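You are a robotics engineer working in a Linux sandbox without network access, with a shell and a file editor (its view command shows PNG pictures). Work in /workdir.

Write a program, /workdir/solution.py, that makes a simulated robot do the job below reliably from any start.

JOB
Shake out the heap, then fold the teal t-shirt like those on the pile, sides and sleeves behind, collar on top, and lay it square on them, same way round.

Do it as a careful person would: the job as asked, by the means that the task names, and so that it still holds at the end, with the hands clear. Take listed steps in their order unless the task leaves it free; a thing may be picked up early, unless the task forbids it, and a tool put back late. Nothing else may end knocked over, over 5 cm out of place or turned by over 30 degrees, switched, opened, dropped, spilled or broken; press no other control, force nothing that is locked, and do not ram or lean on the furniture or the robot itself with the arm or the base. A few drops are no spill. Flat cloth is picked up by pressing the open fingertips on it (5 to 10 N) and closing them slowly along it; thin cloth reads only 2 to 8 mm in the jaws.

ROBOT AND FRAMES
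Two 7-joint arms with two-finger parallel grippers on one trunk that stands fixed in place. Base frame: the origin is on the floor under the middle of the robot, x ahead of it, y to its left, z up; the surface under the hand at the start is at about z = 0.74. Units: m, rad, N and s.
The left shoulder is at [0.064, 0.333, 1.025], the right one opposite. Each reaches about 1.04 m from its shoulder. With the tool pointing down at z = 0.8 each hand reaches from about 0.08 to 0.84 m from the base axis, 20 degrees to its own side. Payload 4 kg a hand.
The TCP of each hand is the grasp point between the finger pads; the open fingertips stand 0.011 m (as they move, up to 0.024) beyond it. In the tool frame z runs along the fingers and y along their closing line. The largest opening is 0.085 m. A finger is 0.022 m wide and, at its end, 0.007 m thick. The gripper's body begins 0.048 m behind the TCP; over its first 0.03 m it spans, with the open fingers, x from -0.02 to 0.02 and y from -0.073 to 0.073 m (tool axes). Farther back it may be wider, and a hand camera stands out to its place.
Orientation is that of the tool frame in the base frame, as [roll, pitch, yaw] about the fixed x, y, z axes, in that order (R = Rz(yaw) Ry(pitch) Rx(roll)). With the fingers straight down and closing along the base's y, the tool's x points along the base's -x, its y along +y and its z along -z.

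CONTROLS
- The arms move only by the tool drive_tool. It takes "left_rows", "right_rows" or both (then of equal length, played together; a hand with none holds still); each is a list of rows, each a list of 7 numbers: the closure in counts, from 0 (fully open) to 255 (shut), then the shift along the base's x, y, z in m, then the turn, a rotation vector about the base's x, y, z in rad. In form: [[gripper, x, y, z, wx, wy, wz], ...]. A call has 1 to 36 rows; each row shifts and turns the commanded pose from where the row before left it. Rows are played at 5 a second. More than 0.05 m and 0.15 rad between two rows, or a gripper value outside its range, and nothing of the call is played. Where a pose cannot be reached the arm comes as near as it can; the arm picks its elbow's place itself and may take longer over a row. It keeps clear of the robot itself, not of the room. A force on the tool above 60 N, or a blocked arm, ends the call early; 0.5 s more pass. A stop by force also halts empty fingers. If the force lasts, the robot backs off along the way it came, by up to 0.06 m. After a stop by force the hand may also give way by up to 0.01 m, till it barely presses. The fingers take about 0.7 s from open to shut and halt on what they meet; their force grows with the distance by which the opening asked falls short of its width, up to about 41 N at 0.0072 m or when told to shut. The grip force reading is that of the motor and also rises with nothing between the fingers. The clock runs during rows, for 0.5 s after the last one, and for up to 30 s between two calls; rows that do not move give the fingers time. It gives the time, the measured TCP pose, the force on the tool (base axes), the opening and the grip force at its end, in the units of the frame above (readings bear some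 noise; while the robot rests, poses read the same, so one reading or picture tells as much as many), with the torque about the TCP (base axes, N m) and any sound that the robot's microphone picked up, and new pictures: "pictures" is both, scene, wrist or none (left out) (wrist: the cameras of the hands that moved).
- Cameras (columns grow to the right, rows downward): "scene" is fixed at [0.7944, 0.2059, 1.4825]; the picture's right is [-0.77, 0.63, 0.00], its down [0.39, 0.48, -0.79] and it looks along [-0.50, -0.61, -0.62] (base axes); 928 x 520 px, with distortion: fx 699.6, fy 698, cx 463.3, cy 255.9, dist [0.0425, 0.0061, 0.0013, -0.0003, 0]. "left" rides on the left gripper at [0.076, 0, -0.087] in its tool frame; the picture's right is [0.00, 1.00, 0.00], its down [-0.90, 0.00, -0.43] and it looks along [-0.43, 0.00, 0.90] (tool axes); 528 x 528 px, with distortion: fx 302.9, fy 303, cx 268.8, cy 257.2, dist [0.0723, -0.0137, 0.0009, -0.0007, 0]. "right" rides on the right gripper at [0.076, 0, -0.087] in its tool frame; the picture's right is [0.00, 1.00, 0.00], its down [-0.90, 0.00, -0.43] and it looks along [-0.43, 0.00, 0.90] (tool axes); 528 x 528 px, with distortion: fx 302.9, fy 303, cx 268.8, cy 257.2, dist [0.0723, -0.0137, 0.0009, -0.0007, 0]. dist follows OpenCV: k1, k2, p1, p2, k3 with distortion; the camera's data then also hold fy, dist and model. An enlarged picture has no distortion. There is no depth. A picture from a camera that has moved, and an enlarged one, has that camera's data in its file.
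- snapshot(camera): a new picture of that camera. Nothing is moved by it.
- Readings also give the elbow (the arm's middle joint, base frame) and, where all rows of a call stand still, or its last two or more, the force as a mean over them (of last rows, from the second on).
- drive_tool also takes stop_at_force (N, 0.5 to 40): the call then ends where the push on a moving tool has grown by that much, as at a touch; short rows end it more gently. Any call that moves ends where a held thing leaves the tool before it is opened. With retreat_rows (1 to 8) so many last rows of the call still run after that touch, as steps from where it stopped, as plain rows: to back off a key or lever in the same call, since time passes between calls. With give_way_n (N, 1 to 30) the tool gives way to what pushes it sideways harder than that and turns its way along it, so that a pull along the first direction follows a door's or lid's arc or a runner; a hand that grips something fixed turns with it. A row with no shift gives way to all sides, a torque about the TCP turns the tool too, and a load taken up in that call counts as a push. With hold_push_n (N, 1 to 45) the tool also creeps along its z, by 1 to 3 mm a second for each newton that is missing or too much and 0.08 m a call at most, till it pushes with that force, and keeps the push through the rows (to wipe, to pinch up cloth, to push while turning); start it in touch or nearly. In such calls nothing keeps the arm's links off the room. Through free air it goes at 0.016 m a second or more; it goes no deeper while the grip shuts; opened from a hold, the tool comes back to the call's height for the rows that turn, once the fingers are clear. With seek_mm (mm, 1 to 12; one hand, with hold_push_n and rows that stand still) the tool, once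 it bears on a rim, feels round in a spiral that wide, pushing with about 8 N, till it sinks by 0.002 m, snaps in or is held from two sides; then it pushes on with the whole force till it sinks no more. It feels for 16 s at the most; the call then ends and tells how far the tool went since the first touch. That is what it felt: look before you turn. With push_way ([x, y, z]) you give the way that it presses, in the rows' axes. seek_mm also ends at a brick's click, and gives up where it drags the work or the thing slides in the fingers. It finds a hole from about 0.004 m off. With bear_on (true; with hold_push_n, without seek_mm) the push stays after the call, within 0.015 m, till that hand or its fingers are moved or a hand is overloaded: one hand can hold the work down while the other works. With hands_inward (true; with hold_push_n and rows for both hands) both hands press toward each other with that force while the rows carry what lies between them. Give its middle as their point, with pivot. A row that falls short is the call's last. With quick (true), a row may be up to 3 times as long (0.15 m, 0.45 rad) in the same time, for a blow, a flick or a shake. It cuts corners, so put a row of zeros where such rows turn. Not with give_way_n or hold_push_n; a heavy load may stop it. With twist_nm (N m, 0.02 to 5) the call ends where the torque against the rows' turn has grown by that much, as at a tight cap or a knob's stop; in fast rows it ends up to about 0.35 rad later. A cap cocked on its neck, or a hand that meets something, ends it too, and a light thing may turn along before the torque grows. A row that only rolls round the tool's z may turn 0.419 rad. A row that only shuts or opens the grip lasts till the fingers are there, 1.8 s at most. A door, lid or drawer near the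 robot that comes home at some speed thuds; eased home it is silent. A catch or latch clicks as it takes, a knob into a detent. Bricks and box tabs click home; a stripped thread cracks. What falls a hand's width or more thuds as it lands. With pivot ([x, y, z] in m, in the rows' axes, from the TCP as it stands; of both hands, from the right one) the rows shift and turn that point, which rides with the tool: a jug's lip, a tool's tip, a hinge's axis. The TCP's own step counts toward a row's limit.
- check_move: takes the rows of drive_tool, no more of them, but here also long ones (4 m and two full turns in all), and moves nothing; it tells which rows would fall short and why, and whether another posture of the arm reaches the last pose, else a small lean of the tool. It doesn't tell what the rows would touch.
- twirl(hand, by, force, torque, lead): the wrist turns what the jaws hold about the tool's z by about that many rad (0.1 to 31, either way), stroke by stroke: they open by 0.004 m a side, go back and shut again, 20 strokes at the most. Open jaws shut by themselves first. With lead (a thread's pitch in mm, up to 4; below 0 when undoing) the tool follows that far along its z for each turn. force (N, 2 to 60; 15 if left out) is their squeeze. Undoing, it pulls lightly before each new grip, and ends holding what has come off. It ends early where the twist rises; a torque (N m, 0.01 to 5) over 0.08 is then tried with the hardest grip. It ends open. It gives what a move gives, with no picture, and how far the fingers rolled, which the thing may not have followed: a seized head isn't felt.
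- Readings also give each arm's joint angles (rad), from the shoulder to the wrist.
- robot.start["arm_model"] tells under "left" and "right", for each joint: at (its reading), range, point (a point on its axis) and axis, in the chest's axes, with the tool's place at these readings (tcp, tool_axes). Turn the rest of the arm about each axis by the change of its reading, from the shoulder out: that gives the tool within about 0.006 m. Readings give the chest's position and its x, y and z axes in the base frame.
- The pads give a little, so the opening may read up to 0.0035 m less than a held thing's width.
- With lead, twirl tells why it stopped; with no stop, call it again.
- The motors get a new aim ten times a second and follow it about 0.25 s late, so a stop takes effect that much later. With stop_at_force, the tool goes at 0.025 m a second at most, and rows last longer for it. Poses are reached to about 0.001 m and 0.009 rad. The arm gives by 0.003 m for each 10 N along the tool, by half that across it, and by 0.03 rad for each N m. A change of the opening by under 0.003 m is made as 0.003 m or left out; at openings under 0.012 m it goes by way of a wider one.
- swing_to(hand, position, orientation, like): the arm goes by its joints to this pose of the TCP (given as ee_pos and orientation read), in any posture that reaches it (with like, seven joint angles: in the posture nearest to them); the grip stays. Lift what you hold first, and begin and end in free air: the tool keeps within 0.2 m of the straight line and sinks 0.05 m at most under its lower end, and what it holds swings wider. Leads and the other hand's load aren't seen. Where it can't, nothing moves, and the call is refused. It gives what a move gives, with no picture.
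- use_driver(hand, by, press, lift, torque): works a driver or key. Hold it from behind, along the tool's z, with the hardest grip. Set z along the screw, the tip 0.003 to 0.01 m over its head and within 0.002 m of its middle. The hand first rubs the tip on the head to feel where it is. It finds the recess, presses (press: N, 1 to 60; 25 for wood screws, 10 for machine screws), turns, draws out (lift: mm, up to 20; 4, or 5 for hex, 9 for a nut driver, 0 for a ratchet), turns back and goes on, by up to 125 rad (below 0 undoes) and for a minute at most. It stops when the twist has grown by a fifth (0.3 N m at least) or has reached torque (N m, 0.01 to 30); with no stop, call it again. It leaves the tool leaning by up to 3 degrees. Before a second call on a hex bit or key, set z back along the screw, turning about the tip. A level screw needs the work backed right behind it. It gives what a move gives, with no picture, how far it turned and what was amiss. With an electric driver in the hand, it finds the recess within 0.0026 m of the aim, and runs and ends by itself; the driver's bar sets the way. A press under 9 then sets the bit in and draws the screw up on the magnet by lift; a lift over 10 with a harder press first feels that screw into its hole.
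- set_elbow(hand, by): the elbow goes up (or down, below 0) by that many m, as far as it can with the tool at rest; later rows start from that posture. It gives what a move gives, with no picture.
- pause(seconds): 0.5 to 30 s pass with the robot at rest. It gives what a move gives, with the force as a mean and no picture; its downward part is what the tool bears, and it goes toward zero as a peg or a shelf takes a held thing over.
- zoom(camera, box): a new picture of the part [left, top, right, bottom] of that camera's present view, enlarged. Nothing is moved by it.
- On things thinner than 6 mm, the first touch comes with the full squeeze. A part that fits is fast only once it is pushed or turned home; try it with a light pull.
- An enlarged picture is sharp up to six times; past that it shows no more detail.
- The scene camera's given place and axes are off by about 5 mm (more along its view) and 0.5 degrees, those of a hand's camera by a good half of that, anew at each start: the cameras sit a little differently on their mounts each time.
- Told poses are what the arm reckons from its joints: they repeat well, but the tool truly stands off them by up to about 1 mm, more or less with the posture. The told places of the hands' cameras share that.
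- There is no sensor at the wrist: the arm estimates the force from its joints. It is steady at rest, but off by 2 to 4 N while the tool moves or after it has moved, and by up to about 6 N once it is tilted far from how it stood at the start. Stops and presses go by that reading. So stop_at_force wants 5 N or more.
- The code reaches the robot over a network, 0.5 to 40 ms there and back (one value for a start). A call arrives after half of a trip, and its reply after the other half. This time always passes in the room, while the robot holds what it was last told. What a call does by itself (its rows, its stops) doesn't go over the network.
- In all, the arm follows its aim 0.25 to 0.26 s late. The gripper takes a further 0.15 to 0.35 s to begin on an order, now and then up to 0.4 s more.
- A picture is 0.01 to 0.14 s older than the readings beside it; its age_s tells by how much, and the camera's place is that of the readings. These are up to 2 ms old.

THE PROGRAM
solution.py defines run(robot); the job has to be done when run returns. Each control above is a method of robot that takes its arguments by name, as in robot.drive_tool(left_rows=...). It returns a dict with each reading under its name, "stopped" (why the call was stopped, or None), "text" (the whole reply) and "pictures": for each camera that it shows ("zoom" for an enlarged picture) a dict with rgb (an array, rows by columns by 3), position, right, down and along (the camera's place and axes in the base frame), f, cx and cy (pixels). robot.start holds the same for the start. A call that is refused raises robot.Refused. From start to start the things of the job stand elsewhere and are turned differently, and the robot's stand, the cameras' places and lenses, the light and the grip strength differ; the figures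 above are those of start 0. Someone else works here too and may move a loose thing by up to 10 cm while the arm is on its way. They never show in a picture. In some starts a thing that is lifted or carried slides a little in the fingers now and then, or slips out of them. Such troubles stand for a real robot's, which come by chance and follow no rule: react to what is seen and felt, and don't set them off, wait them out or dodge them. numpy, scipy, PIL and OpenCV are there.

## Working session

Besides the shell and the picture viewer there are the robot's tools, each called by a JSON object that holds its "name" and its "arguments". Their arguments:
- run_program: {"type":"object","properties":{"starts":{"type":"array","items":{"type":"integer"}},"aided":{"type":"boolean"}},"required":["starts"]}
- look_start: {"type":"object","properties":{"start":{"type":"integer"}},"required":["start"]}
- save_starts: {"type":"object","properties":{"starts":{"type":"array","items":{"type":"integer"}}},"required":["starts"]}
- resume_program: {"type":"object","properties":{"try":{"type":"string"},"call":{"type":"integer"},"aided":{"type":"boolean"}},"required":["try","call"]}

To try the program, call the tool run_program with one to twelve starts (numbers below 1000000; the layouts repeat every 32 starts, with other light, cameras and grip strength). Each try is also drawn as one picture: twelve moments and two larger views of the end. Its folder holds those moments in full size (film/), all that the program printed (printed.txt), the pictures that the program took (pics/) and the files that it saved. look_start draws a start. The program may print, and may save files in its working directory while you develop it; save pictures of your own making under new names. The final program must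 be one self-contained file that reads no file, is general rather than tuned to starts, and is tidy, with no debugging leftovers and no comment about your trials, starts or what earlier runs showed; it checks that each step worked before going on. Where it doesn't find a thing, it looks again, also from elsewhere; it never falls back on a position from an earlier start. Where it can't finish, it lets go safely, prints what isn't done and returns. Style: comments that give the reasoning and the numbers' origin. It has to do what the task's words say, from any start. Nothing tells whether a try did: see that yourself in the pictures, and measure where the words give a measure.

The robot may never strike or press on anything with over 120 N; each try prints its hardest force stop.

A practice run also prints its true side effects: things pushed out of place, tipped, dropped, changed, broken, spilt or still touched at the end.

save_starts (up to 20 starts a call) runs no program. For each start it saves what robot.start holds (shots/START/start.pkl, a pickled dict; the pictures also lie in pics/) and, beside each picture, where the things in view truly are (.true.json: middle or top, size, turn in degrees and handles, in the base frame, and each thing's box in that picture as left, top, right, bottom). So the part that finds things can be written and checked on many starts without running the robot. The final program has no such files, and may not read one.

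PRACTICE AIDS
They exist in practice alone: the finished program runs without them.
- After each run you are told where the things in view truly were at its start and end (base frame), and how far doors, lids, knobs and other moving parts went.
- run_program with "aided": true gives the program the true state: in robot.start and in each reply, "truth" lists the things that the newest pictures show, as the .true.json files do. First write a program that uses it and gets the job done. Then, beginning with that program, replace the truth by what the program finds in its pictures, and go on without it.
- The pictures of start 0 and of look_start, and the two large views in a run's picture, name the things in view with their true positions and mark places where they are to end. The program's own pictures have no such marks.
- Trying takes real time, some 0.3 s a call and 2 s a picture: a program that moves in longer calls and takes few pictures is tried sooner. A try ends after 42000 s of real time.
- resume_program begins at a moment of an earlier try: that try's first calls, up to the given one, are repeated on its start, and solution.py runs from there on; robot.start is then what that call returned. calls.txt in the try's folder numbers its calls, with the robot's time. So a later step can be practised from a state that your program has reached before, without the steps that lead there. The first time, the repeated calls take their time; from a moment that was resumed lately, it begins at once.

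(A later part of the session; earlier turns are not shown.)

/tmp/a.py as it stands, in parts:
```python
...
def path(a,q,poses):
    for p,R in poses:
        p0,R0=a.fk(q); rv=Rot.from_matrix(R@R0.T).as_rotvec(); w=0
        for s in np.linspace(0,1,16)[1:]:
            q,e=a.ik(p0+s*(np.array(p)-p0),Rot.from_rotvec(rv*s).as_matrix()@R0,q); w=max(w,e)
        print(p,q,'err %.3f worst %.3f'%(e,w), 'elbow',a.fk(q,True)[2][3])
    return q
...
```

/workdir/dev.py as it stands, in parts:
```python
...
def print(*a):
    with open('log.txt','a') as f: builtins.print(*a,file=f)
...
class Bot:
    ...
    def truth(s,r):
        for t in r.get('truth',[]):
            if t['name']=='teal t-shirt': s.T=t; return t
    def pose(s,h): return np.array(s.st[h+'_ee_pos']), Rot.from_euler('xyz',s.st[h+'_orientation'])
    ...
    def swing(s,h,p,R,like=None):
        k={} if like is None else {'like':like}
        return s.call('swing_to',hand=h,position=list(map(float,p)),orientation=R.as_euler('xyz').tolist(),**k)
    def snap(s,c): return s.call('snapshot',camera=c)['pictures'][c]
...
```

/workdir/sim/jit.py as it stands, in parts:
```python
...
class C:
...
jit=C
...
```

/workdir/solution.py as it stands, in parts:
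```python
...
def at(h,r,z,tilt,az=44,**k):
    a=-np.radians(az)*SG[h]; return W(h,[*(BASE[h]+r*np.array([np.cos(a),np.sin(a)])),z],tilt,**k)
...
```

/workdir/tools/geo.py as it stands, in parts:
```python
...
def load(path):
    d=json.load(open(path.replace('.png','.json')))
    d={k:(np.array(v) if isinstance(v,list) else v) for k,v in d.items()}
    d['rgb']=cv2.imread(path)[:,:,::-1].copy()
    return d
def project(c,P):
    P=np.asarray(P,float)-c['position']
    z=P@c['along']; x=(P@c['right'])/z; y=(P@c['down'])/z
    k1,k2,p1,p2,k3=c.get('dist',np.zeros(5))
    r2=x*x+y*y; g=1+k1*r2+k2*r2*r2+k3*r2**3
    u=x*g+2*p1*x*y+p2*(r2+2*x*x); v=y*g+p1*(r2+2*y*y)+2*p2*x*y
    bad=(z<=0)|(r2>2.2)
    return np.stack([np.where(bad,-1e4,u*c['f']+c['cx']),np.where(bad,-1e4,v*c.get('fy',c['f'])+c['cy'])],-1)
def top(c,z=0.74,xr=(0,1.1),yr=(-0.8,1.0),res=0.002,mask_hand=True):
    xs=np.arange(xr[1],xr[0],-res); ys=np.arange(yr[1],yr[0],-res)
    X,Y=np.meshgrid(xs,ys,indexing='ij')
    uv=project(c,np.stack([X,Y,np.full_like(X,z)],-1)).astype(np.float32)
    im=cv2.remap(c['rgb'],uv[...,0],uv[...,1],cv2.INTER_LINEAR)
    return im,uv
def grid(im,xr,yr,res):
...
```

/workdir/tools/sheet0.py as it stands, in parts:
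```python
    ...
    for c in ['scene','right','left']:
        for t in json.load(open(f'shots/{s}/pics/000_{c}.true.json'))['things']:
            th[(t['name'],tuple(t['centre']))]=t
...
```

View /workdir/v/a.png

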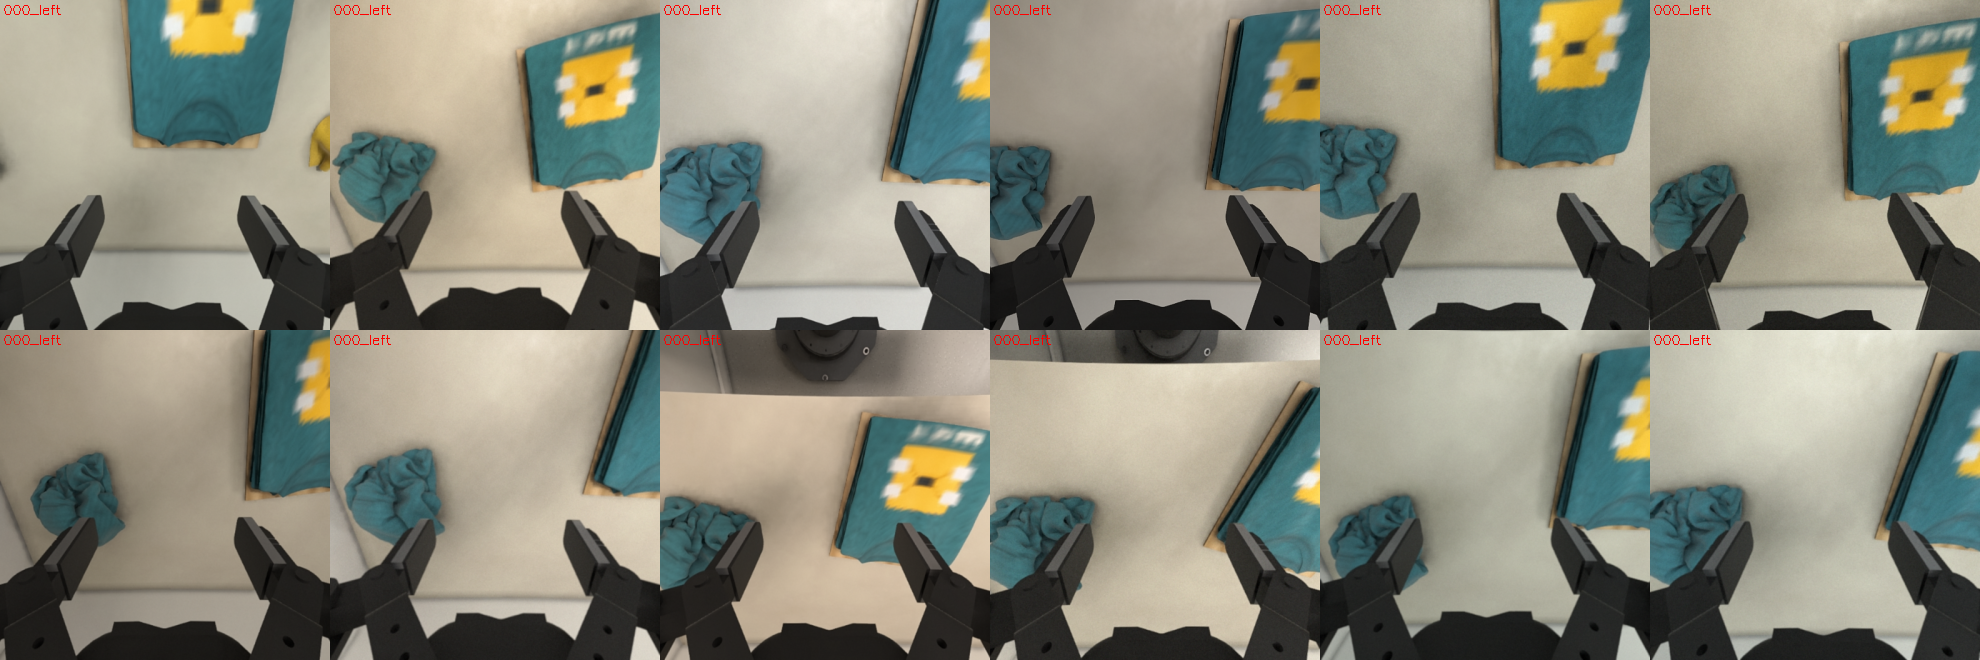

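```bash
cd /workdir; python - <<'EOF'
import sys; sys.path.insert(0,'tools')
from geo import *
ims=[]
for s in (0,2,11,20):
    c=load(f'shots/{s}/pics/000_left.png'); T=[t for t in json.load(open(f'shots/{s}/pics/000_left.true.json'))['things'] if t['name'].startswith('folded')]
    t=max(T,key=lambda t:t['centre'][2]); a=np.radians(t['yaw']+90); u=np.array([np.cos(a),np.sin(a),0]); v=np.array([-u[1],u[0],0])
    A,B=np.meshgrid(np.arange(0.22,-0.22,-0.0006),np.arange(0.17,-0.17,-0.0006),indexing='ij')
    P=np.array([*t['centre'][:2],0.783])+A[...,None]*u+B[...,None]*v
    uv=project(c,P).astype(np.float32); im=cv2.remap(c['rgb'],uv[...,0],uv[...,1],cv2.INTER_CUBIC)
    cv2.rectangle(im,(int(0.027/0.0006),int(0.034/0.0006)),(int(0.313/0.0006),int(0.406/0.0006)),(255,0,0),1); ims.append(im)
cv2.imwrite('v/a.png',np.hstack(ims)[:,:,::-1])
EOF
```

```text
(no output)
```

View /workdir/v/a.png

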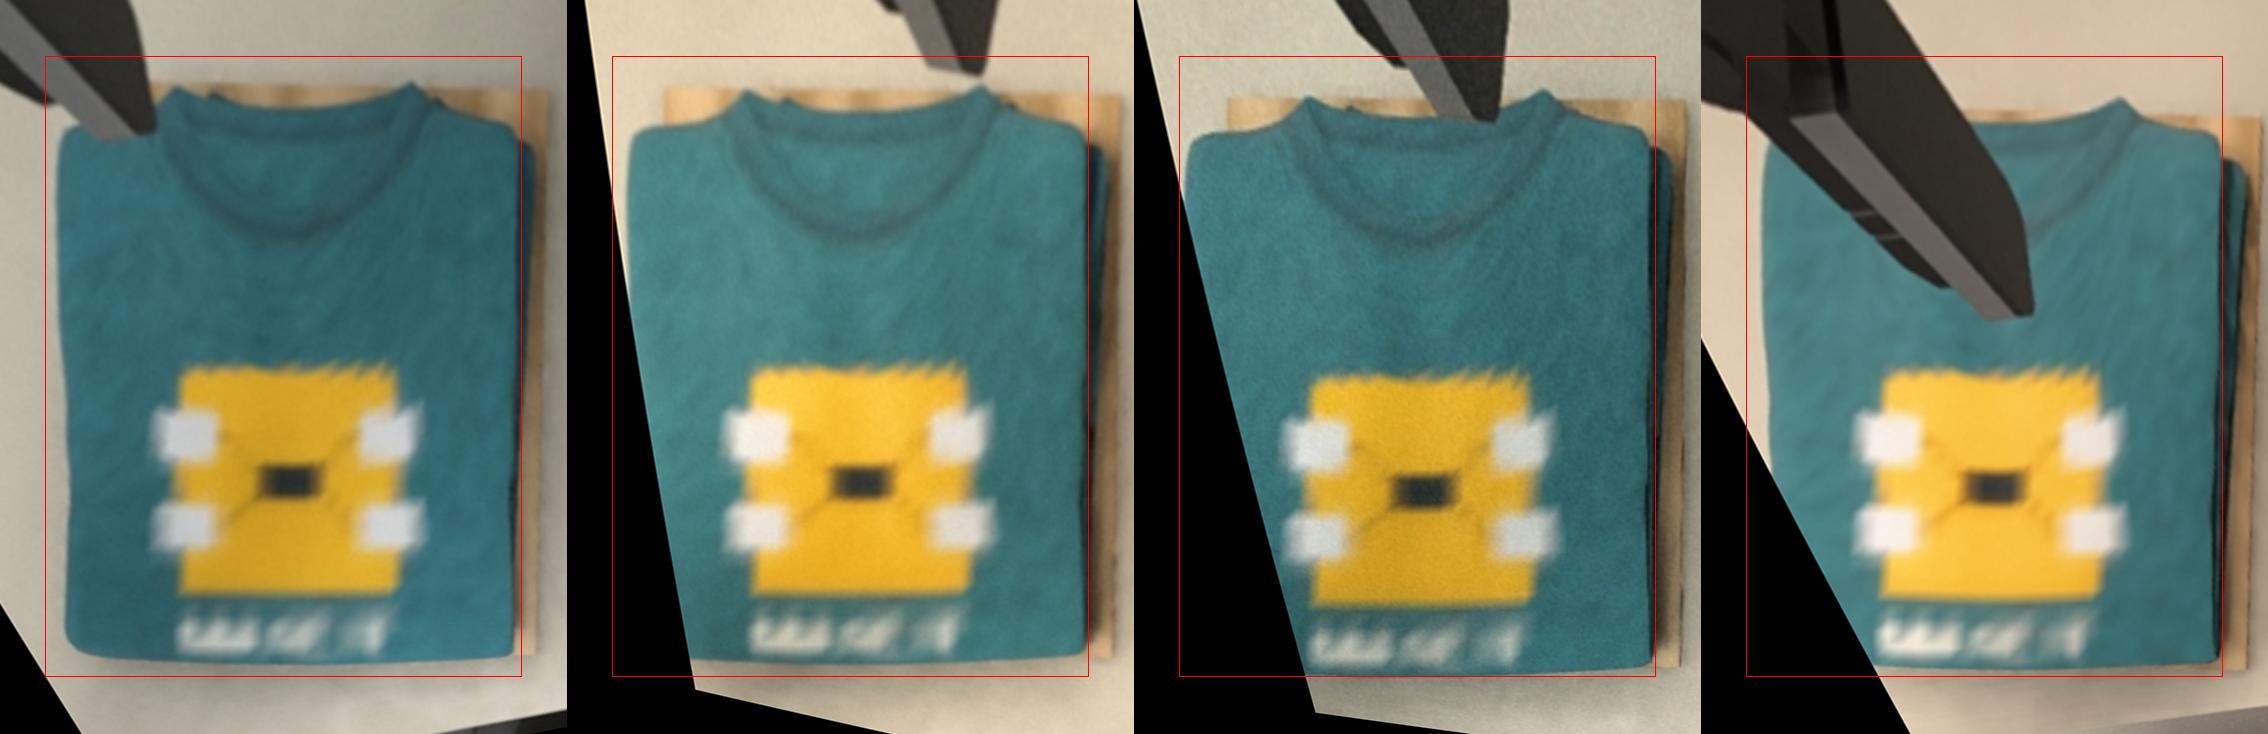

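```bash
cd /workdir/sim && cat > cloth.py <<'EOF'
import numpy as np, cv2
from scipy.spatial import Delaunay
from jit import *
# half outline (u right, v up from hem); flag: the edge that starts here is a seam
HALF=[((0,0),0),((.23,0),1),((.23,.385),1),((.255,.358),0),((.347,.47),1),((.222,.572),1),((.085,.605),1),((.072,.622),0),((.04,.61),0),((0,.606),0)]
def outline():
    P=[p for p,_ in HALF]; S=[s for _,s in HALF]
    return np.array(P+[(-x,y) for x,y in P[-2:0:-1]]),S[:-1]+S[-2::-1]
def mesh(h,layers):
    P,S=outline(); Bp=[];seam=[]
    for i in range(len(P)):
        a,b=P[i],P[(i+1)%len(P)]; n=max(1,round(np.linalg.norm(b-a)/h))
        for k in range(n): Bp.append(a+(b-a)*k/n); seam.append(S[i] or (k==0 and S[i-1]))
    c=(P*1000).astype(np.float32); rng=np.random.default_rng(0)
    G=np.array([(x+h/2*(j%2),y) for j,y in enumerate(np.arange(0,.65,h*.866)) for x in np.arange(-.4,.4,h)])+rng.normal(0,h*.03,2)
    G=np.array([g for g in G if cv2.pointPolygonTest(c,tuple(g*1000),True)>h*550])
    U=np.vstack([Bp,G]); T=Delaunay(U).simplices
    T=np.array([t for t in T if cv2.pointPolygonTest(c,tuple(U[t].mean(0)*1000),True)>0.3]); nb=len(Bp)
    for _ in range(5):
        A=np.zeros_like(U);C=np.zeros(len(U))
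        for a,b in((0,1),(1,2),(2,0),(1,0),(2,1),(0,2)): np.add.at(A,T[:,a],U[T[:,b]]); np.add.at(C,T[:,a],1)
        U[nb:]=(A/C[:,None])[nb:]
    side=np.zeros(len(U)); tl=np.ones(len(T))
    if layers==2:
        sh=np.zeros(len(U),bool); sh[:nb]=seam; m=np.arange(len(U)); m[~sh]=len(U)+np.arange((~sh).sum())
        side=np.r_[np.where(sh,0,1),-np.ones((~sh).sum())]; U=np.vstack([U,U[~sh]]); tl=np.r_[tl,-tl]; T=np.vstack([T,m[T]])
    return U,T.astype(np.int32),side,tl
@jit
def build(X:V,U:V,T:I,n:int,nt:int,head:I,nxt:I,Pv:I,Pt:I,Ps:D,r:float,near:float,cell:float,cap:int):
    for i in range(32768): head[i]=-1
    for i in range(n):
        p=X[i]/cell; k=(int(p.x)&31)+((int(p.y)&31)<<5)+((int(p.z)&31)<<10); nxt[i]=head[k]; head[k]=i
    m=0
    for t in range(nt):
        ia=T[3*t]; ib=T[3*t+1]; ic=T[3*t+2]; a=X[ia]; b=X[ib]; c=X[ic]
        lo=(min(a,b,c)-r)/cell; hi=(max(a,b,c)+r)/cell; mid=(a+b+c)/3; um=(U[ia]+U[ib]+U[ic])/3
        R=sqrt(max(sq(a-mid),sq(b-mid),sq(c-mid)))+r; R=R*R; N=cross(b-a,c-a); N=N/(norm(N)+1e-12)
        ea=cross(N,b-a); ea=ea/(norm(ea)+1e-12); eb=cross(N,c-b); eb=eb/(norm(eb)+1e-12); ec=cross(N,a-c); ec=ec/(norm(ec)+1e-12)
        for z in range(int(lo.z),int(hi.z)+1):
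            for y in range(int(lo.y),int(hi.y)+1):
                for x in range(int(lo.x),int(hi.x)+1):
                    i=head[(x&31)+((y&31)<<5)+((z&31)<<10)]
                    while i>=0:
                        p=X[i]
                        if sq(p-mid)<R and sq(U[i]-um)>near*near and i!=ia and i!=ib and i!=ic:
                            d=dot(p-a,N)
                            if abs(d)<r and min(dot(p-a,ea),dot(p-b,eb),dot(p-c,ec))>-0.55*r and m<cap:
                                Pv[m]=i; Pt[m]=t; Ps[m]=1.0
                                if d<0: Ps[m]=-1.0
                                m+=1
                        i=nxt[i]
    return m
@jit
def near_boxes(X:V,n:int,Bx:V,nb:int,L:I,r:float):
    m=0
    for b in range(nb):
        c=Bx[8*b]; u=Bx[8*b+1]; v=Bx[8*b+2]; w=Bx[8*b+3]; h=Bx[8*b+4]; R=norm(h)+r+Bx[8*b+6].x
        for i in range(n):
            p=X[i]-c
            if sq(p)<R*R:
                q=max(abs(vec(dot(p,u),dot(p,v),dot(p,w)))-h,0.0)
                if norm(q)<r+Bx[8*b+6].x: L[2*m]=i; L[2*m+1]=b; m+=1
    return m
@jit
def sub(X:V,O:V,Ve:V,Ac:V,X0:V,W:D,n:int,E:I,L:D,ne:int,Q:I,K:V,nq:int,T:I,Pv:I,Pt:I,Ps:D,m:int,Bx:V,nb:int,BL:I,mb:int,
        dt:float,drag:float,soft:float,th:float,mu:float,mus:float,lo:float,hi:float,bd:float,count:int,lim:float,M:D):
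    for it in range(count):
        if it%2==0:
            for i in range(n): Ac[i]=vec(0,0,0); O[i]=X[i]+bd*Ve[i]
            for q in range(nq):
                a=Q[4*q]; b=Q[4*q+1]; c=Q[4*q+2]; d=Q[4*q+3]; k=K[q]; k0=k.x; k1=k.y; k2=k.z; k3=k.w
                f=k0*O[a]+k1*O[b]+k2*O[c]+k3*O[d]
                Ac[a]-=k0*f; Ac[b]-=k1*f; Ac[c]-=k2*f; Ac[d]-=k3*f
        g=vec(0,0,-9.81*dt); dd=1-drag*dt
        for i in range(n):
            O[i]=X[i]
            if W[i]>0: X[i]+=dt*(Ve[i]*dd+g+Ac[i]*(dt*W[i]))
            else: X[i]+=dt*Ve[i]
        for e in range(ne):
            a=E[2*e]; b=E[2*e+1]; p=X[a]-X[b]; s=1-L[e]/(norm(p)+1e-9); wa=W[a]; wb=W[b]
            p=p*(max(s,max(s,-1.0)*soft)/(wa+wb+1e-9)); X[a]-=wa*p; X[b]+=wb*p
        for j in range(m):
            i=Pv[j]; t=3*Pt[j]; a=T[t]; b=T[t+1]; c=T[t+2]; A=X[a]; u=X[b]-A; v=X[c]-A; p=X[i]-A
            N=cross(u,v); n2=sq(N)+1e-18; N1=N*(Ps[j]/sqrt(n2)); s=dot(p,N1)
            if s>th: continue
            pn=cross(N,p)/n2; wb=dot(pn,v)*-1; wc=dot(pn,u); wb=wb*-1; wc=wc*-1; wa=1-wb-wc; mn=min(wa,wb,wc)
            if mn<-0.12:
                if s<0: Ps[j]=-Ps[j]
                continue
            wa=max(wa,0); wb=max(wb,0); wc=max(wc,0); f=1/(wa+wb+wc); wa*=f; wb*=f; wc*=f
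            den=W[i]+wa*wa*W[a]+wb*wb*W[b]+wc*wc*W[c]
            if den<0.05: continue
            s=min(th-s,0.0003); rel=X[i]-O[i]-wa*(A-O[a])-wb*(X[b]-O[b])-wc*(X[c]-O[c]); vn=dot(rel,N1)
            s=min(s,max(0.00004-vn,0.0)); rel-=N1*vn
            f=(N1*s-rel*min(1.0,mus*s/(norm(rel)+1e-12)))/den
            X[i]+=f*W[i]; X[a]-=f*(wa*W[a]); X[b]-=f*(wb*W[b]); X[c]-=f*(wc*W[c])
        for b in range(nb): Bx[8*b]+=Bx[8*b+5]*dt
        for j in range(mb):
            i=BL[2*j]; b=8*BL[2*j+1]
            if W[i]==0: continue
            p=X[i]-Bx[b]; u=Bx[b+1]; v=Bx[b+2]; w=Bx[b+3]; h=Bx[b+4]; l=vec(dot(p,u),dot(p,v),dot(p,w))
            o=l-max(min(l,h),-h); s=norm(o); R=Bx[b+6].x
            if s<R:
                if s<1e-9: N1=p/(norm(p)+1e-9)
                else: N1=(o.x*u+o.y*v+o.z*w)/s
                rel=X[i]-O[i]-Bx[b+5]*dt; vn=dot(rel,N1); s=min(R-s,max(0.00006-vn,0.0)); rel-=N1*vn
                X[i]+=N1*s-rel*min(1.0,Bx[b+6].y*s/(norm(rel)+1e-12))
        far=0.0; vm=0.0
        for i in range(n):
            p=X[i]; p2=max(min(p,hi),lo); o=p2-p; s=sq(o)
            if s>0 and W[i]>0:
                rel=p2-O[i]; rel-=o*(dot(rel,o)/s); p=p2-rel*min(1.0,mu*sqrt(s)/(norm(rel)+1e-12)); X[i]=p
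            Ve[i]=(p-O[i])/dt; far=max(far,sq(p-X0[i])); vm+=sq(Ve[i])
        M[0]=sqrt(vm/n)
        if far>lim*lim: return -(it+1)
    return count
def v4(a): return np.ascontiguousarray(np.pad(np.asarray(a,float),((0,0),(0,4-np.shape(a)[1]))))
class Cloth:
    def __init__(s,h=0.0115,layers=1,c=0.02,mu=0.6,mus=0.45,drag=2.5,soft=0.03,dt=0.0004):
        s.h,s.layers,s.mu,s.mus,s.drag,s.soft,s.dt=h,layers,mu,mus,drag,soft,dt
        U,T,side,s.tl=mesh(h,layers); s.U,s.T,s.n,s.side=U,np.ascontiguousarray(T),len(U),side; s.th=0.003 if layers==1 else 0.002
        s.U4=v4(np.c_[U,side*h]); ed={}
        for k,t in enumerate(T):
            for i in range(3): ed.setdefault(tuple(sorted((t[i],t[(i+1)%3]))),[]).append((t[(i+2)%3],s.tl[k]))
        E=np.array(list(ed)); used=[set() for _ in U]; col=[]
        for a,b in E: k=min(set(range(20))-used[a]-used[b]); used[a].add(k); used[b].add(k); col.append(k)
        s.E=np.ascontiguousarray(E[np.argsort(col,kind='stable')],np.int32); s.L=np.linalg.norm(U[s.E[:,0]]-U[s.E[:,1]],axis=1)
        Q=np.array([(*e,o[0][0],o[1][0]) for e,o in ed.items() if len(o)==2 and o[0][1]==o[1][1]]); Q=Q[np.random.default_rng(0).permutation(len(Q))]
        cr=lambda a,b:abs(a[:,0]*b[:,1]-a[:,1]*b[:,0]); cot=lambda a,b:(a*b).sum(1)/cr(a,b); x0,x1,x2,x3=(U[Q[:,i]] for i in range(4))
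        c01,c02,c03,c04=cot(x1-x0,x2-x0),cot(x1-x0,x3-x0),cot(x0-x1,x2-x1),cot(x0-x1,x3-x1); A=(cr(x1-x0,x2-x0)+cr(x1-x0,x3-x0))/2
        s.K=np.ascontiguousarray(np.stack([c03+c04,c01+c02,-c01-c03,-c02-c04],1)*np.sqrt(9.81*c**3/(.866*h*h)/np.maximum(A,.6*h*h))[:,None]); s.Q=np.ascontiguousarray(Q,np.int32)
        s.X=v4(np.c_[U,0.745+side*s.th/2]); s.O=s.X.copy(); s.X0=s.X.copy(); s.Ve=0*s.X; s.Ac=0*s.X; s.W=np.ones(s.n); s.M=np.zeros(1)
        s.head=np.zeros(32768,np.int32); s.nxt=np.zeros(s.n,np.int32); s.cap=120000
        s.Pv=np.zeros(s.cap,np.int32); s.Pt=s.Pv.copy(); s.Ps=np.zeros(s.cap); s.BL=np.zeros(40*s.n,np.int32); s.m=-1; s.age=0
        s.lo=[-9,-9,0.7415]; s.hi=[9,9,9]
    def idx(s,u,v): return int(np.argmin(np.linalg.norm(s.U-[u,v],axis=1)))
    def step(s,t,Bx):
        k=round(t/s.dt); mb=near_boxes(s.X,s.n,Bx,len(Bx),s.BL,0.02)
        while k>0:
            if s.m<0: s.m=build(s.X,s.U4,s.T,s.n,len(s.T),s.head,s.nxt,s.Pv,s.Pt,s.Ps,s.th+0.004,1.25*s.h,0.016,s.cap); s.X0[:]=s.X
            r=sub(s.X,s.O,s.Ve,s.Ac,s.X0,s.W,s.n,s.E,s.L,len(s.L),s.Q,s.K,len(s.Q),s.T,s.Pv,s.Pt,s.Ps,s.m,Bx,len(Bx),s.BL,mb,s.dt,s.drag,s.soft,s.th,s.mu,s.mus,s.lo,s.hi,0.004,k,0.003,s.M)
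            if r<0: s.m=-1
            k-=abs(r)
def box(c,R,half,r,mu=0.5,vel=(0,0,0)): return v4([c,R[:,0],R[:,1],R[:,2],half,vel,[r,mu,0],[0,0,0]])
EOF
cat > render.py <<'EOF'
import numpy as np, cv2
from jit import *
from cloth import v4
@jit
def raster(P:V,A:V,T:I,nt:int,Z:D,Out:V,Id:I,w:int,h:int,id0:int):
    for t in range(nt):
        ia=T[3*t]; ib=T[3*t+1]; ic=T[3*t+2]; a=P[ia]; b=P[ib]; c=P[ic]; lo=min(a,b,c); hi=max(a,b,c)
        if lo.z<=0: continue
        d=cross(b-a,c-a).z
        if abs(d)<1e-9: continue
        for y in range(max(int(lo.y)+1,0),min(int(hi.y)+1,h)):
            for x in range(max(int(lo.x)+1,0),min(int(hi.x)+1,w)):
                p=vec(x,y,0); wa=cross(b-p,c-p).z/d; wb=cross(c-p,a-p).z/d; wc=1-wa-wb
                if min(wa,wb,wc)<-1e-6: continue
                wa*=a.z; wb*=b.z; wc*=c.z; z=wa+wb+wc; k=y*w+x
                if z>Z[k]:
                    Z[k]=z; Out[k]=(A[ia]*wa+A[ib]*wb+A[ic]*wc)/z; Id[k]=id0
                    if d>0: Id[k]=id0+1
TEAL=np.array([52,112,122.])
def texture(front):
    im=np.zeros((700,800,3),np.uint8); im[:]=TEAL; px=lambda u,v:(int(400+u*1000),int(660-v*1000)); top=.622
    cv2.ellipse(im,px(0,top),(72,88 if front else 28),0,0,180,tuple(TEAL*.8),7)
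    if front:
        cv2.rectangle(im,px(-.067,top-.185),px(.067,top-.322),(240,185,35),-1)
        for u in(-.062,.062):
            for v in(.228,.283): cv2.rectangle(im,px(u-.019,top-v+.015),px(u+.019,top-v-.015),(225,225,225),-1)
        cv2.rectangle(im,px(-.018,top-.245),px(.018,top-.265),(50,50,50),-1); cv2.putText(im,'MAKE IT',px(-.066,top-.355),0,1.05,(225,225,225),4)
    return im
TEX=[texture(1),texture(0)]
CUBE=np.array([[x,y,z] for x in(-1,1) for y in(-1,1) for z in(-1,1)],float)
FACES=[(0,1,3,2),(4,6,7,5),(0,4,5,1),(2,3,7,6),(0,2,6,4),(1,5,7,3)]
QT=np.array([[0,1,2],[0,2,3]],np.int32); _rays={}
def draw(cam,w,h,world,boxes,real=True):
    R=np.stack([cam['right'],cam['down'],cam['along']]); o=np.array(cam['position']); f,fy,cx,cy=cam['f'],cam.get('fy',cam['f']),cam['cx'],cam['cy']
    u,v=np.meshgrid(np.arange(w),np.arange(h)); ray=np.stack([(u-cx)/f,(v-cy)/fy,np.ones_like(u)],-1)@R
    with np.errstate(all='ignore'):
        t=np.stack([(0.74-o[2])/ray[...,2],(world.wall-o[1])/ray[...,1],(world.back-o[0])/ray[...,0]],-1); t[~(t>0)]=50
    if not real: t[...,1:]=50
    k=t.argmin(-1); t=t.min(-1); P=o+ray*t[...,None]; img=np.array([[200,190,172],[196,196,188],[190,190,184.]])[k]
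    img[(k==0)&(P[...,0]<world.near)]=70; img[(k==0)&((P[...,1]<world.wall)|(P[...,0]>world.back))]=130
    if not real: img[(k==0)&((P[...,0]%0.1<0.002)|(P[...,1]%0.1<0.002))]*=0.85
    Z=np.ascontiguousarray(1/t); Out=np.zeros((h,w,4)); Id=np.zeros((h,w),np.int32); L=np.array([-.2,.25,.95])
    def put(X,A,T,i):
        c=(X-o)@R.T; z=np.where(c[:,2]>0.02,1/np.maximum(c[:,2],0.02),-1)
        raster(v4(np.c_[c[:,0]*z*f+cx,c[:,1]*z*fy+cy,z]),v4(A),np.ascontiguousarray(T),len(T),Z,Out,Id,w,h,i)
    for c,Rb,half,col in boxes:
        X=c+(CUBE*half)@Rb.T
        for j,q in enumerate(FACES): put(X[list(q)],np.tile(np.array(col,float)*(.6+.4*abs(Rb[:,j//2]@L)),(4,1)),QT,1)
    for X,U,T,tl in world.meshes():
        N=np.zeros_like(X); n=np.cross(X[T[:,1]]-X[T[:,0]],X[T[:,2]]-X[T[:,0]])
        for j in range(3): np.add.at(N,T[:,j],n)
        N/=np.linalg.norm(N,axis=1)[:,None]+1e-12; A=np.c_[U,.55+.48*abs(N@L)]
        put(X,A,T[tl>0],3)
        if (tl<0).any(): put(X,A,T[tl<0],5)
    m=(Id==1)|(Id==2); img[m]=Out[m,:3]
    for tex,m in zip(TEX,(Id==3,Id>3)):
        a=Out[m]; img[m]=tex[np.clip(660-a[:,1]*1000,0,699).astype(int),np.clip(400+a[:,0]*1000,0,799).astype(int)]*a[:,2:3]
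    D=(1/Z).astype(np.float32); ao=np.zeros_like(D)
    for r in(2,5,9):
        for dx,dy in((r,0),(-r,0),(0,r),(0,-r)): ao+=np.clip(np.minimum(D-np.roll(D,(dy,dx),(0,1)),0.02)+np.minimum(D-np.roll(D,(-dy,-dx),(0,1)),0.02)*(abs(D-np.roll(D,(-dy,-dx),(0,1)))<0.02),0,0.012)
    img*=(1-3.5*ao)[...,None]; img=np.clip(img,0,255).astype(np.uint8)
    if real:
        key=(w,f,cx)
        if key not in _rays:
            K=np.array([[f,0,cx],[0,fy,cy],[0,0,1]]); _rays[key]=cv2.undistortPoints(np.stack([u,v],-1).reshape(-1,1,2).astype(np.float32),K,cam['dist'],P=K).reshape(h,w,2)
        img=cv2.remap(img,_rays[key],None,cv2.INTER_LINEAR,borderMode=cv2.BORDER_REPLICATE)
        img=np.clip(cv2.GaussianBlur(img,(0,0),0.7)+np.random.normal(0,2,img.shape),0,255).astype(np.uint8)
    return img
def lookat(p,t,f,w,h,up=(0,0,1)):
    a=np.array(t,float)-p; a/=np.linalg.norm(a); r=np.cross(a,up); r/=np.linalg.norm(r)
    return dict(position=np.array(p,float),right=r,down=np.cross(a,r),along=a,f=f,cx=w/2,cy=h/2)
EOF
cat > t0.py <<'EOF'
import time,sys; from cloth import *; from render import *
class Wd:
    wall=-1;back=2;near=-1
    def meshes(s): return [(c.X[:,:3],c.U,c.T,c.tl)]
ims=[]
for layers in(1,2):
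    c=Cloth(layers=layers); Bx=box([5,5,5],np.eye(3),[.1,.1,.1],.01)[None]; print(c.n)
    def shot(): ims.append(draw(lookat([0.9,-0.6,1.6],[0,.25,1.0],450,400,400),400,400,Wd(),[],False))
    def move(d,T):
        t0=time.time()
        for k in range(int(T/0.01)): c.Ve[c.W==0,:3]=np.array(d)/T; c.step(0.01,Bx)
        print(round((time.time()-t0)/T,2),c.m,c.M)
    c.W[np.linalg.norm(c.U-[.335,.465],axis=1)<0.015]=0
    move([-.3,0,.45],1.5); shot(); move([0,-.2,.45],1.5); move([0,0,0],2); shot()
    z=c.X[c.W==0,2].mean(); print([round(z-c.X[c.idx(*p),2],3) for p in[(0,.6),(.23,0),(-.347,.47),(-.23,0)]])
    move([0,0,-.8],3); shot(); c.W[:]=1; move([0,0,0],1); shot()
    c.W[c.X[:,2].argmax()]=0; move([0,0,.75],2); move([0,0,0],1); shot()
cv2.imwrite('/workdir/v/a.png',np.vstack([np.hstack(ims[:5]),np.hstack(ims[5:])])[:,:,::-1])
EOF
python t0.py
```

```text
2709
0.58 4 [0.27203134]
0.76 1279 [0.34859816]
0.57 1607 [0.00977347]
[np.float64(0.355), np.float64(0.518), np.float64(0.683), np.float64(0.76)]
1.1 17810 [0.05421178]
1.4 18270 [0.00393085]
1.33 2186 [0.38305283]
0.65 2624 [0.01933674]
5286
2.57 27366 [0.27140724]
2.61 29088 [0.34927663]
1.96 28242 [0.00780705]
[np.float64(0.352), np.float64(0.518), np.float64(0.682), np.float64(0.758)]
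3.24 56454 [0.06538673]
4.73 51546 [0.02486903]
3.0 11988 [0.38072374]
1.56 14379 [0.01659503]
```

View /workdir/v/a.png

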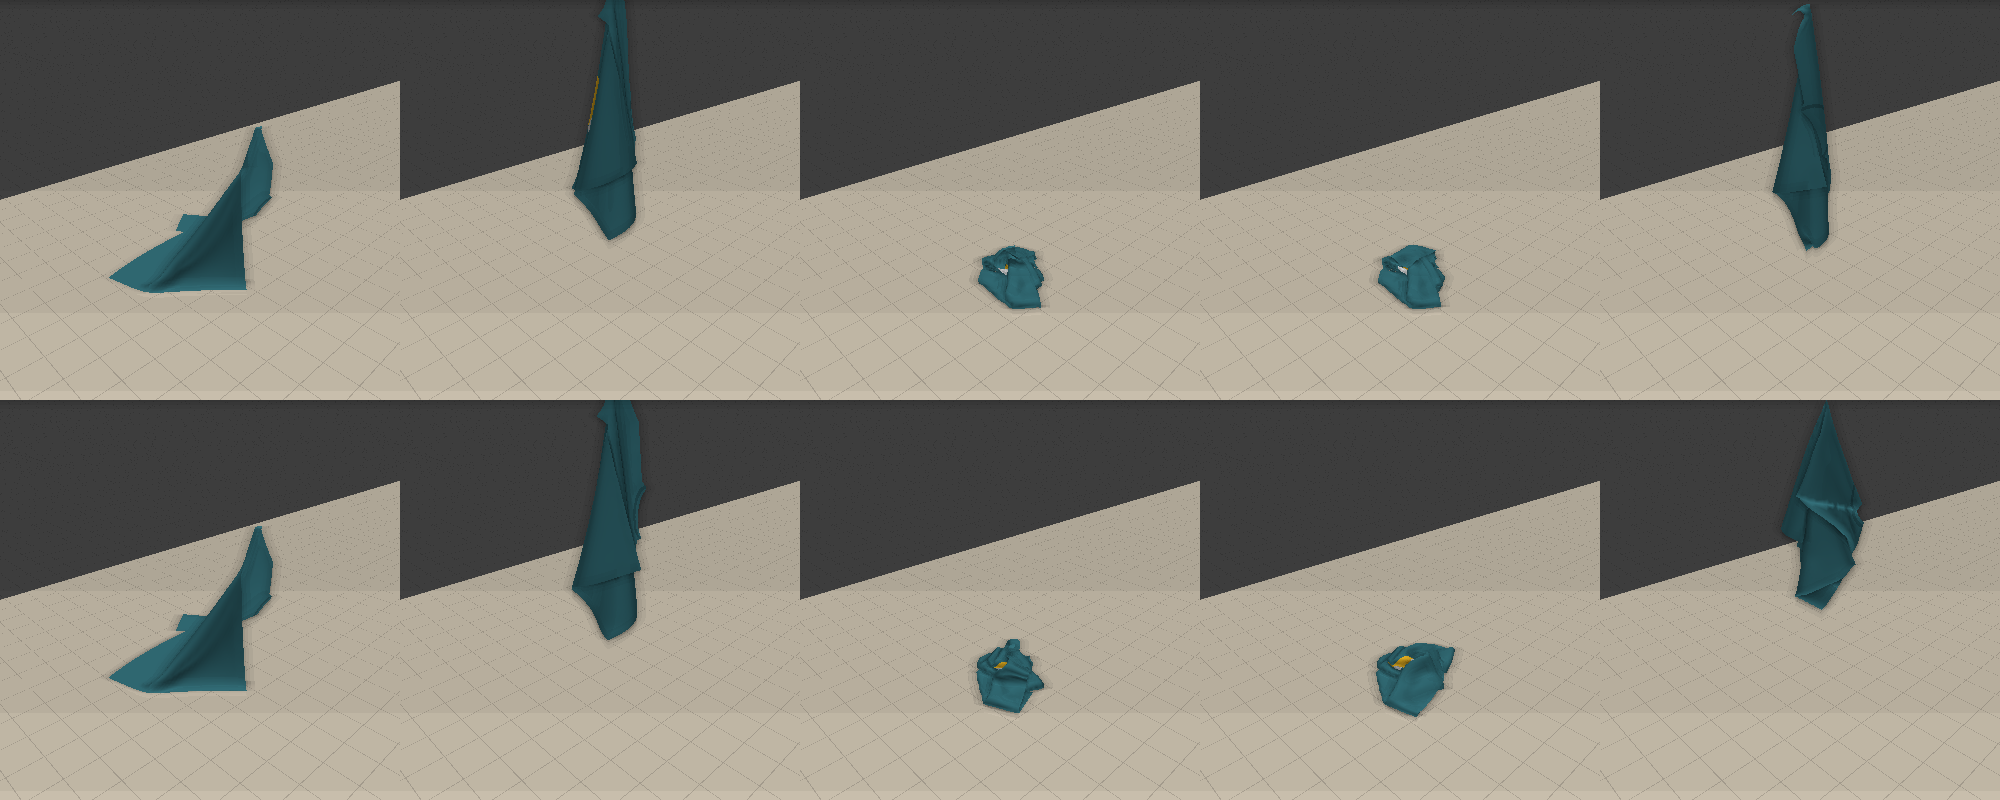

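```bash
cd /workdir
python - <<'EOF'
import sys; sys.path.insert(0,'tools')
from geo import *
ims=[]
for s in range(32):
    T={}
    for c in('left','right','scene'):
        for t in json.load(open(f'shots/{s}/pics/000_{c}.true.json'))['things']: T[t['name']+str(round(t['centre'][2],2))]=t
    b=[t for t in T.values() if t['name']=='stock board']; h=[t for t in T.values() if t['name']=='teal t-shirt']; y=[t for t in T.values() if 'yellow' in t['name']]
    f=[t for t in T.values() if t['name'].startswith('folded') and t['centre'][2]>0.77]
    print(s,f and (f[0]['centre'][:2],f[0]['yaw']+90),h and h[0]['centre'][:2],y and y[0]['centre'][:2])
    im=0;n=0
    for c in('scene','left','right'):
        a,_=top(load(f'shots/{s}/pics/000_{c}.png'),xr=(0.1,1.15),yr=(-0.8,0.5),res=0.005); m=(a.max(2)>75)[...,None]; im=np.where(m,a,im)
    ims.append(grid(im.astype(np.uint8),(0.1,1.15),(-0.8,0.5),0.005)); cv2.putText(ims[-1],str(s),(30,40),0,0.7,(0,0,255),2)
cv2.imwrite('v/a.png',np.vstack([np.hstack(ims[i:i+8]) for i in range(0,32,8)])[:,:,::-1])
EOF
```

```text
0 ([0.44, 0.113], -11.0) [0.63, -0.384] []
1 ([0.444, 0.057], 1.0) [0.611, -0.505] []
2 ([0.487, 0.161], 11.0) [0.628, -0.351] []
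3 ([0.422, 0.207], -1.0) [0.615, -0.325] []
4 ([0.411, 0.213], -7.0) [0.533, -0.398] []
5 ([0.473, 0.203], 1.0) [0.639, -0.448] []
6 ([0.465, 0.175], -8.0) [0.598, -0.326] []
7 ([0.476, 0.23], -1.0) [0.619, -0.316] []
8 ([0.415, 0.089], 4.0) [0.596, -0.413] []
9 [] [0.582, -0.271] []
10 [] [0.691, -0.271] []
11 ([0.423, 0.196], 6.0) [0.636, -0.307] []
12 ([0.475, 0.158], -5.0) [0.658, -0.351] []
13 [] [0.627, -0.281] []
14 ([0.435, 0.095], -7.0) [0.612, -0.432] []
15 ([0.427, 0.169], -7.0) [0.641, -0.427] []
16 ([0.495, 0.184], -7.0) [0.654, -0.273] []
17 [] [0.595, -0.322] []
18 ([0.434, 0.135], 13.0) [0.541, -0.359] []
19 ([0.445, 0.224], -6.0) [0.559, -0.269] []
20 ([0.52, 0.2], -8.0) [0.619, -0.295] []
21 ([0.421, 0.127], -2.0) [0.533, -0.393] []
22 ([0.423, 0.071], -2.0) [0.598, -0.414] []
23 [] [0.583, -0.34] []
24 ([0.491, 0.279], -18.0) [0.582, -0.292] []
25 [] [0.526, -0.312] []
26 ([0.488, 0.192], -8.0) [0.648, -0.352] []
27 ([0.407, 0.275], 1.0) [0.626, -0.295] []
28 ([0.475, 0.291], -9.0) [0.658, -0.366] []
29 ([0.495, 0.226], 1.0) [0.636, -0.277] []
30 ([0.422, 0.263], 10.0) [0.588, -0.261] []
31 ([0.435, 0.303], -6.0) [0.569, -0.274] []
```

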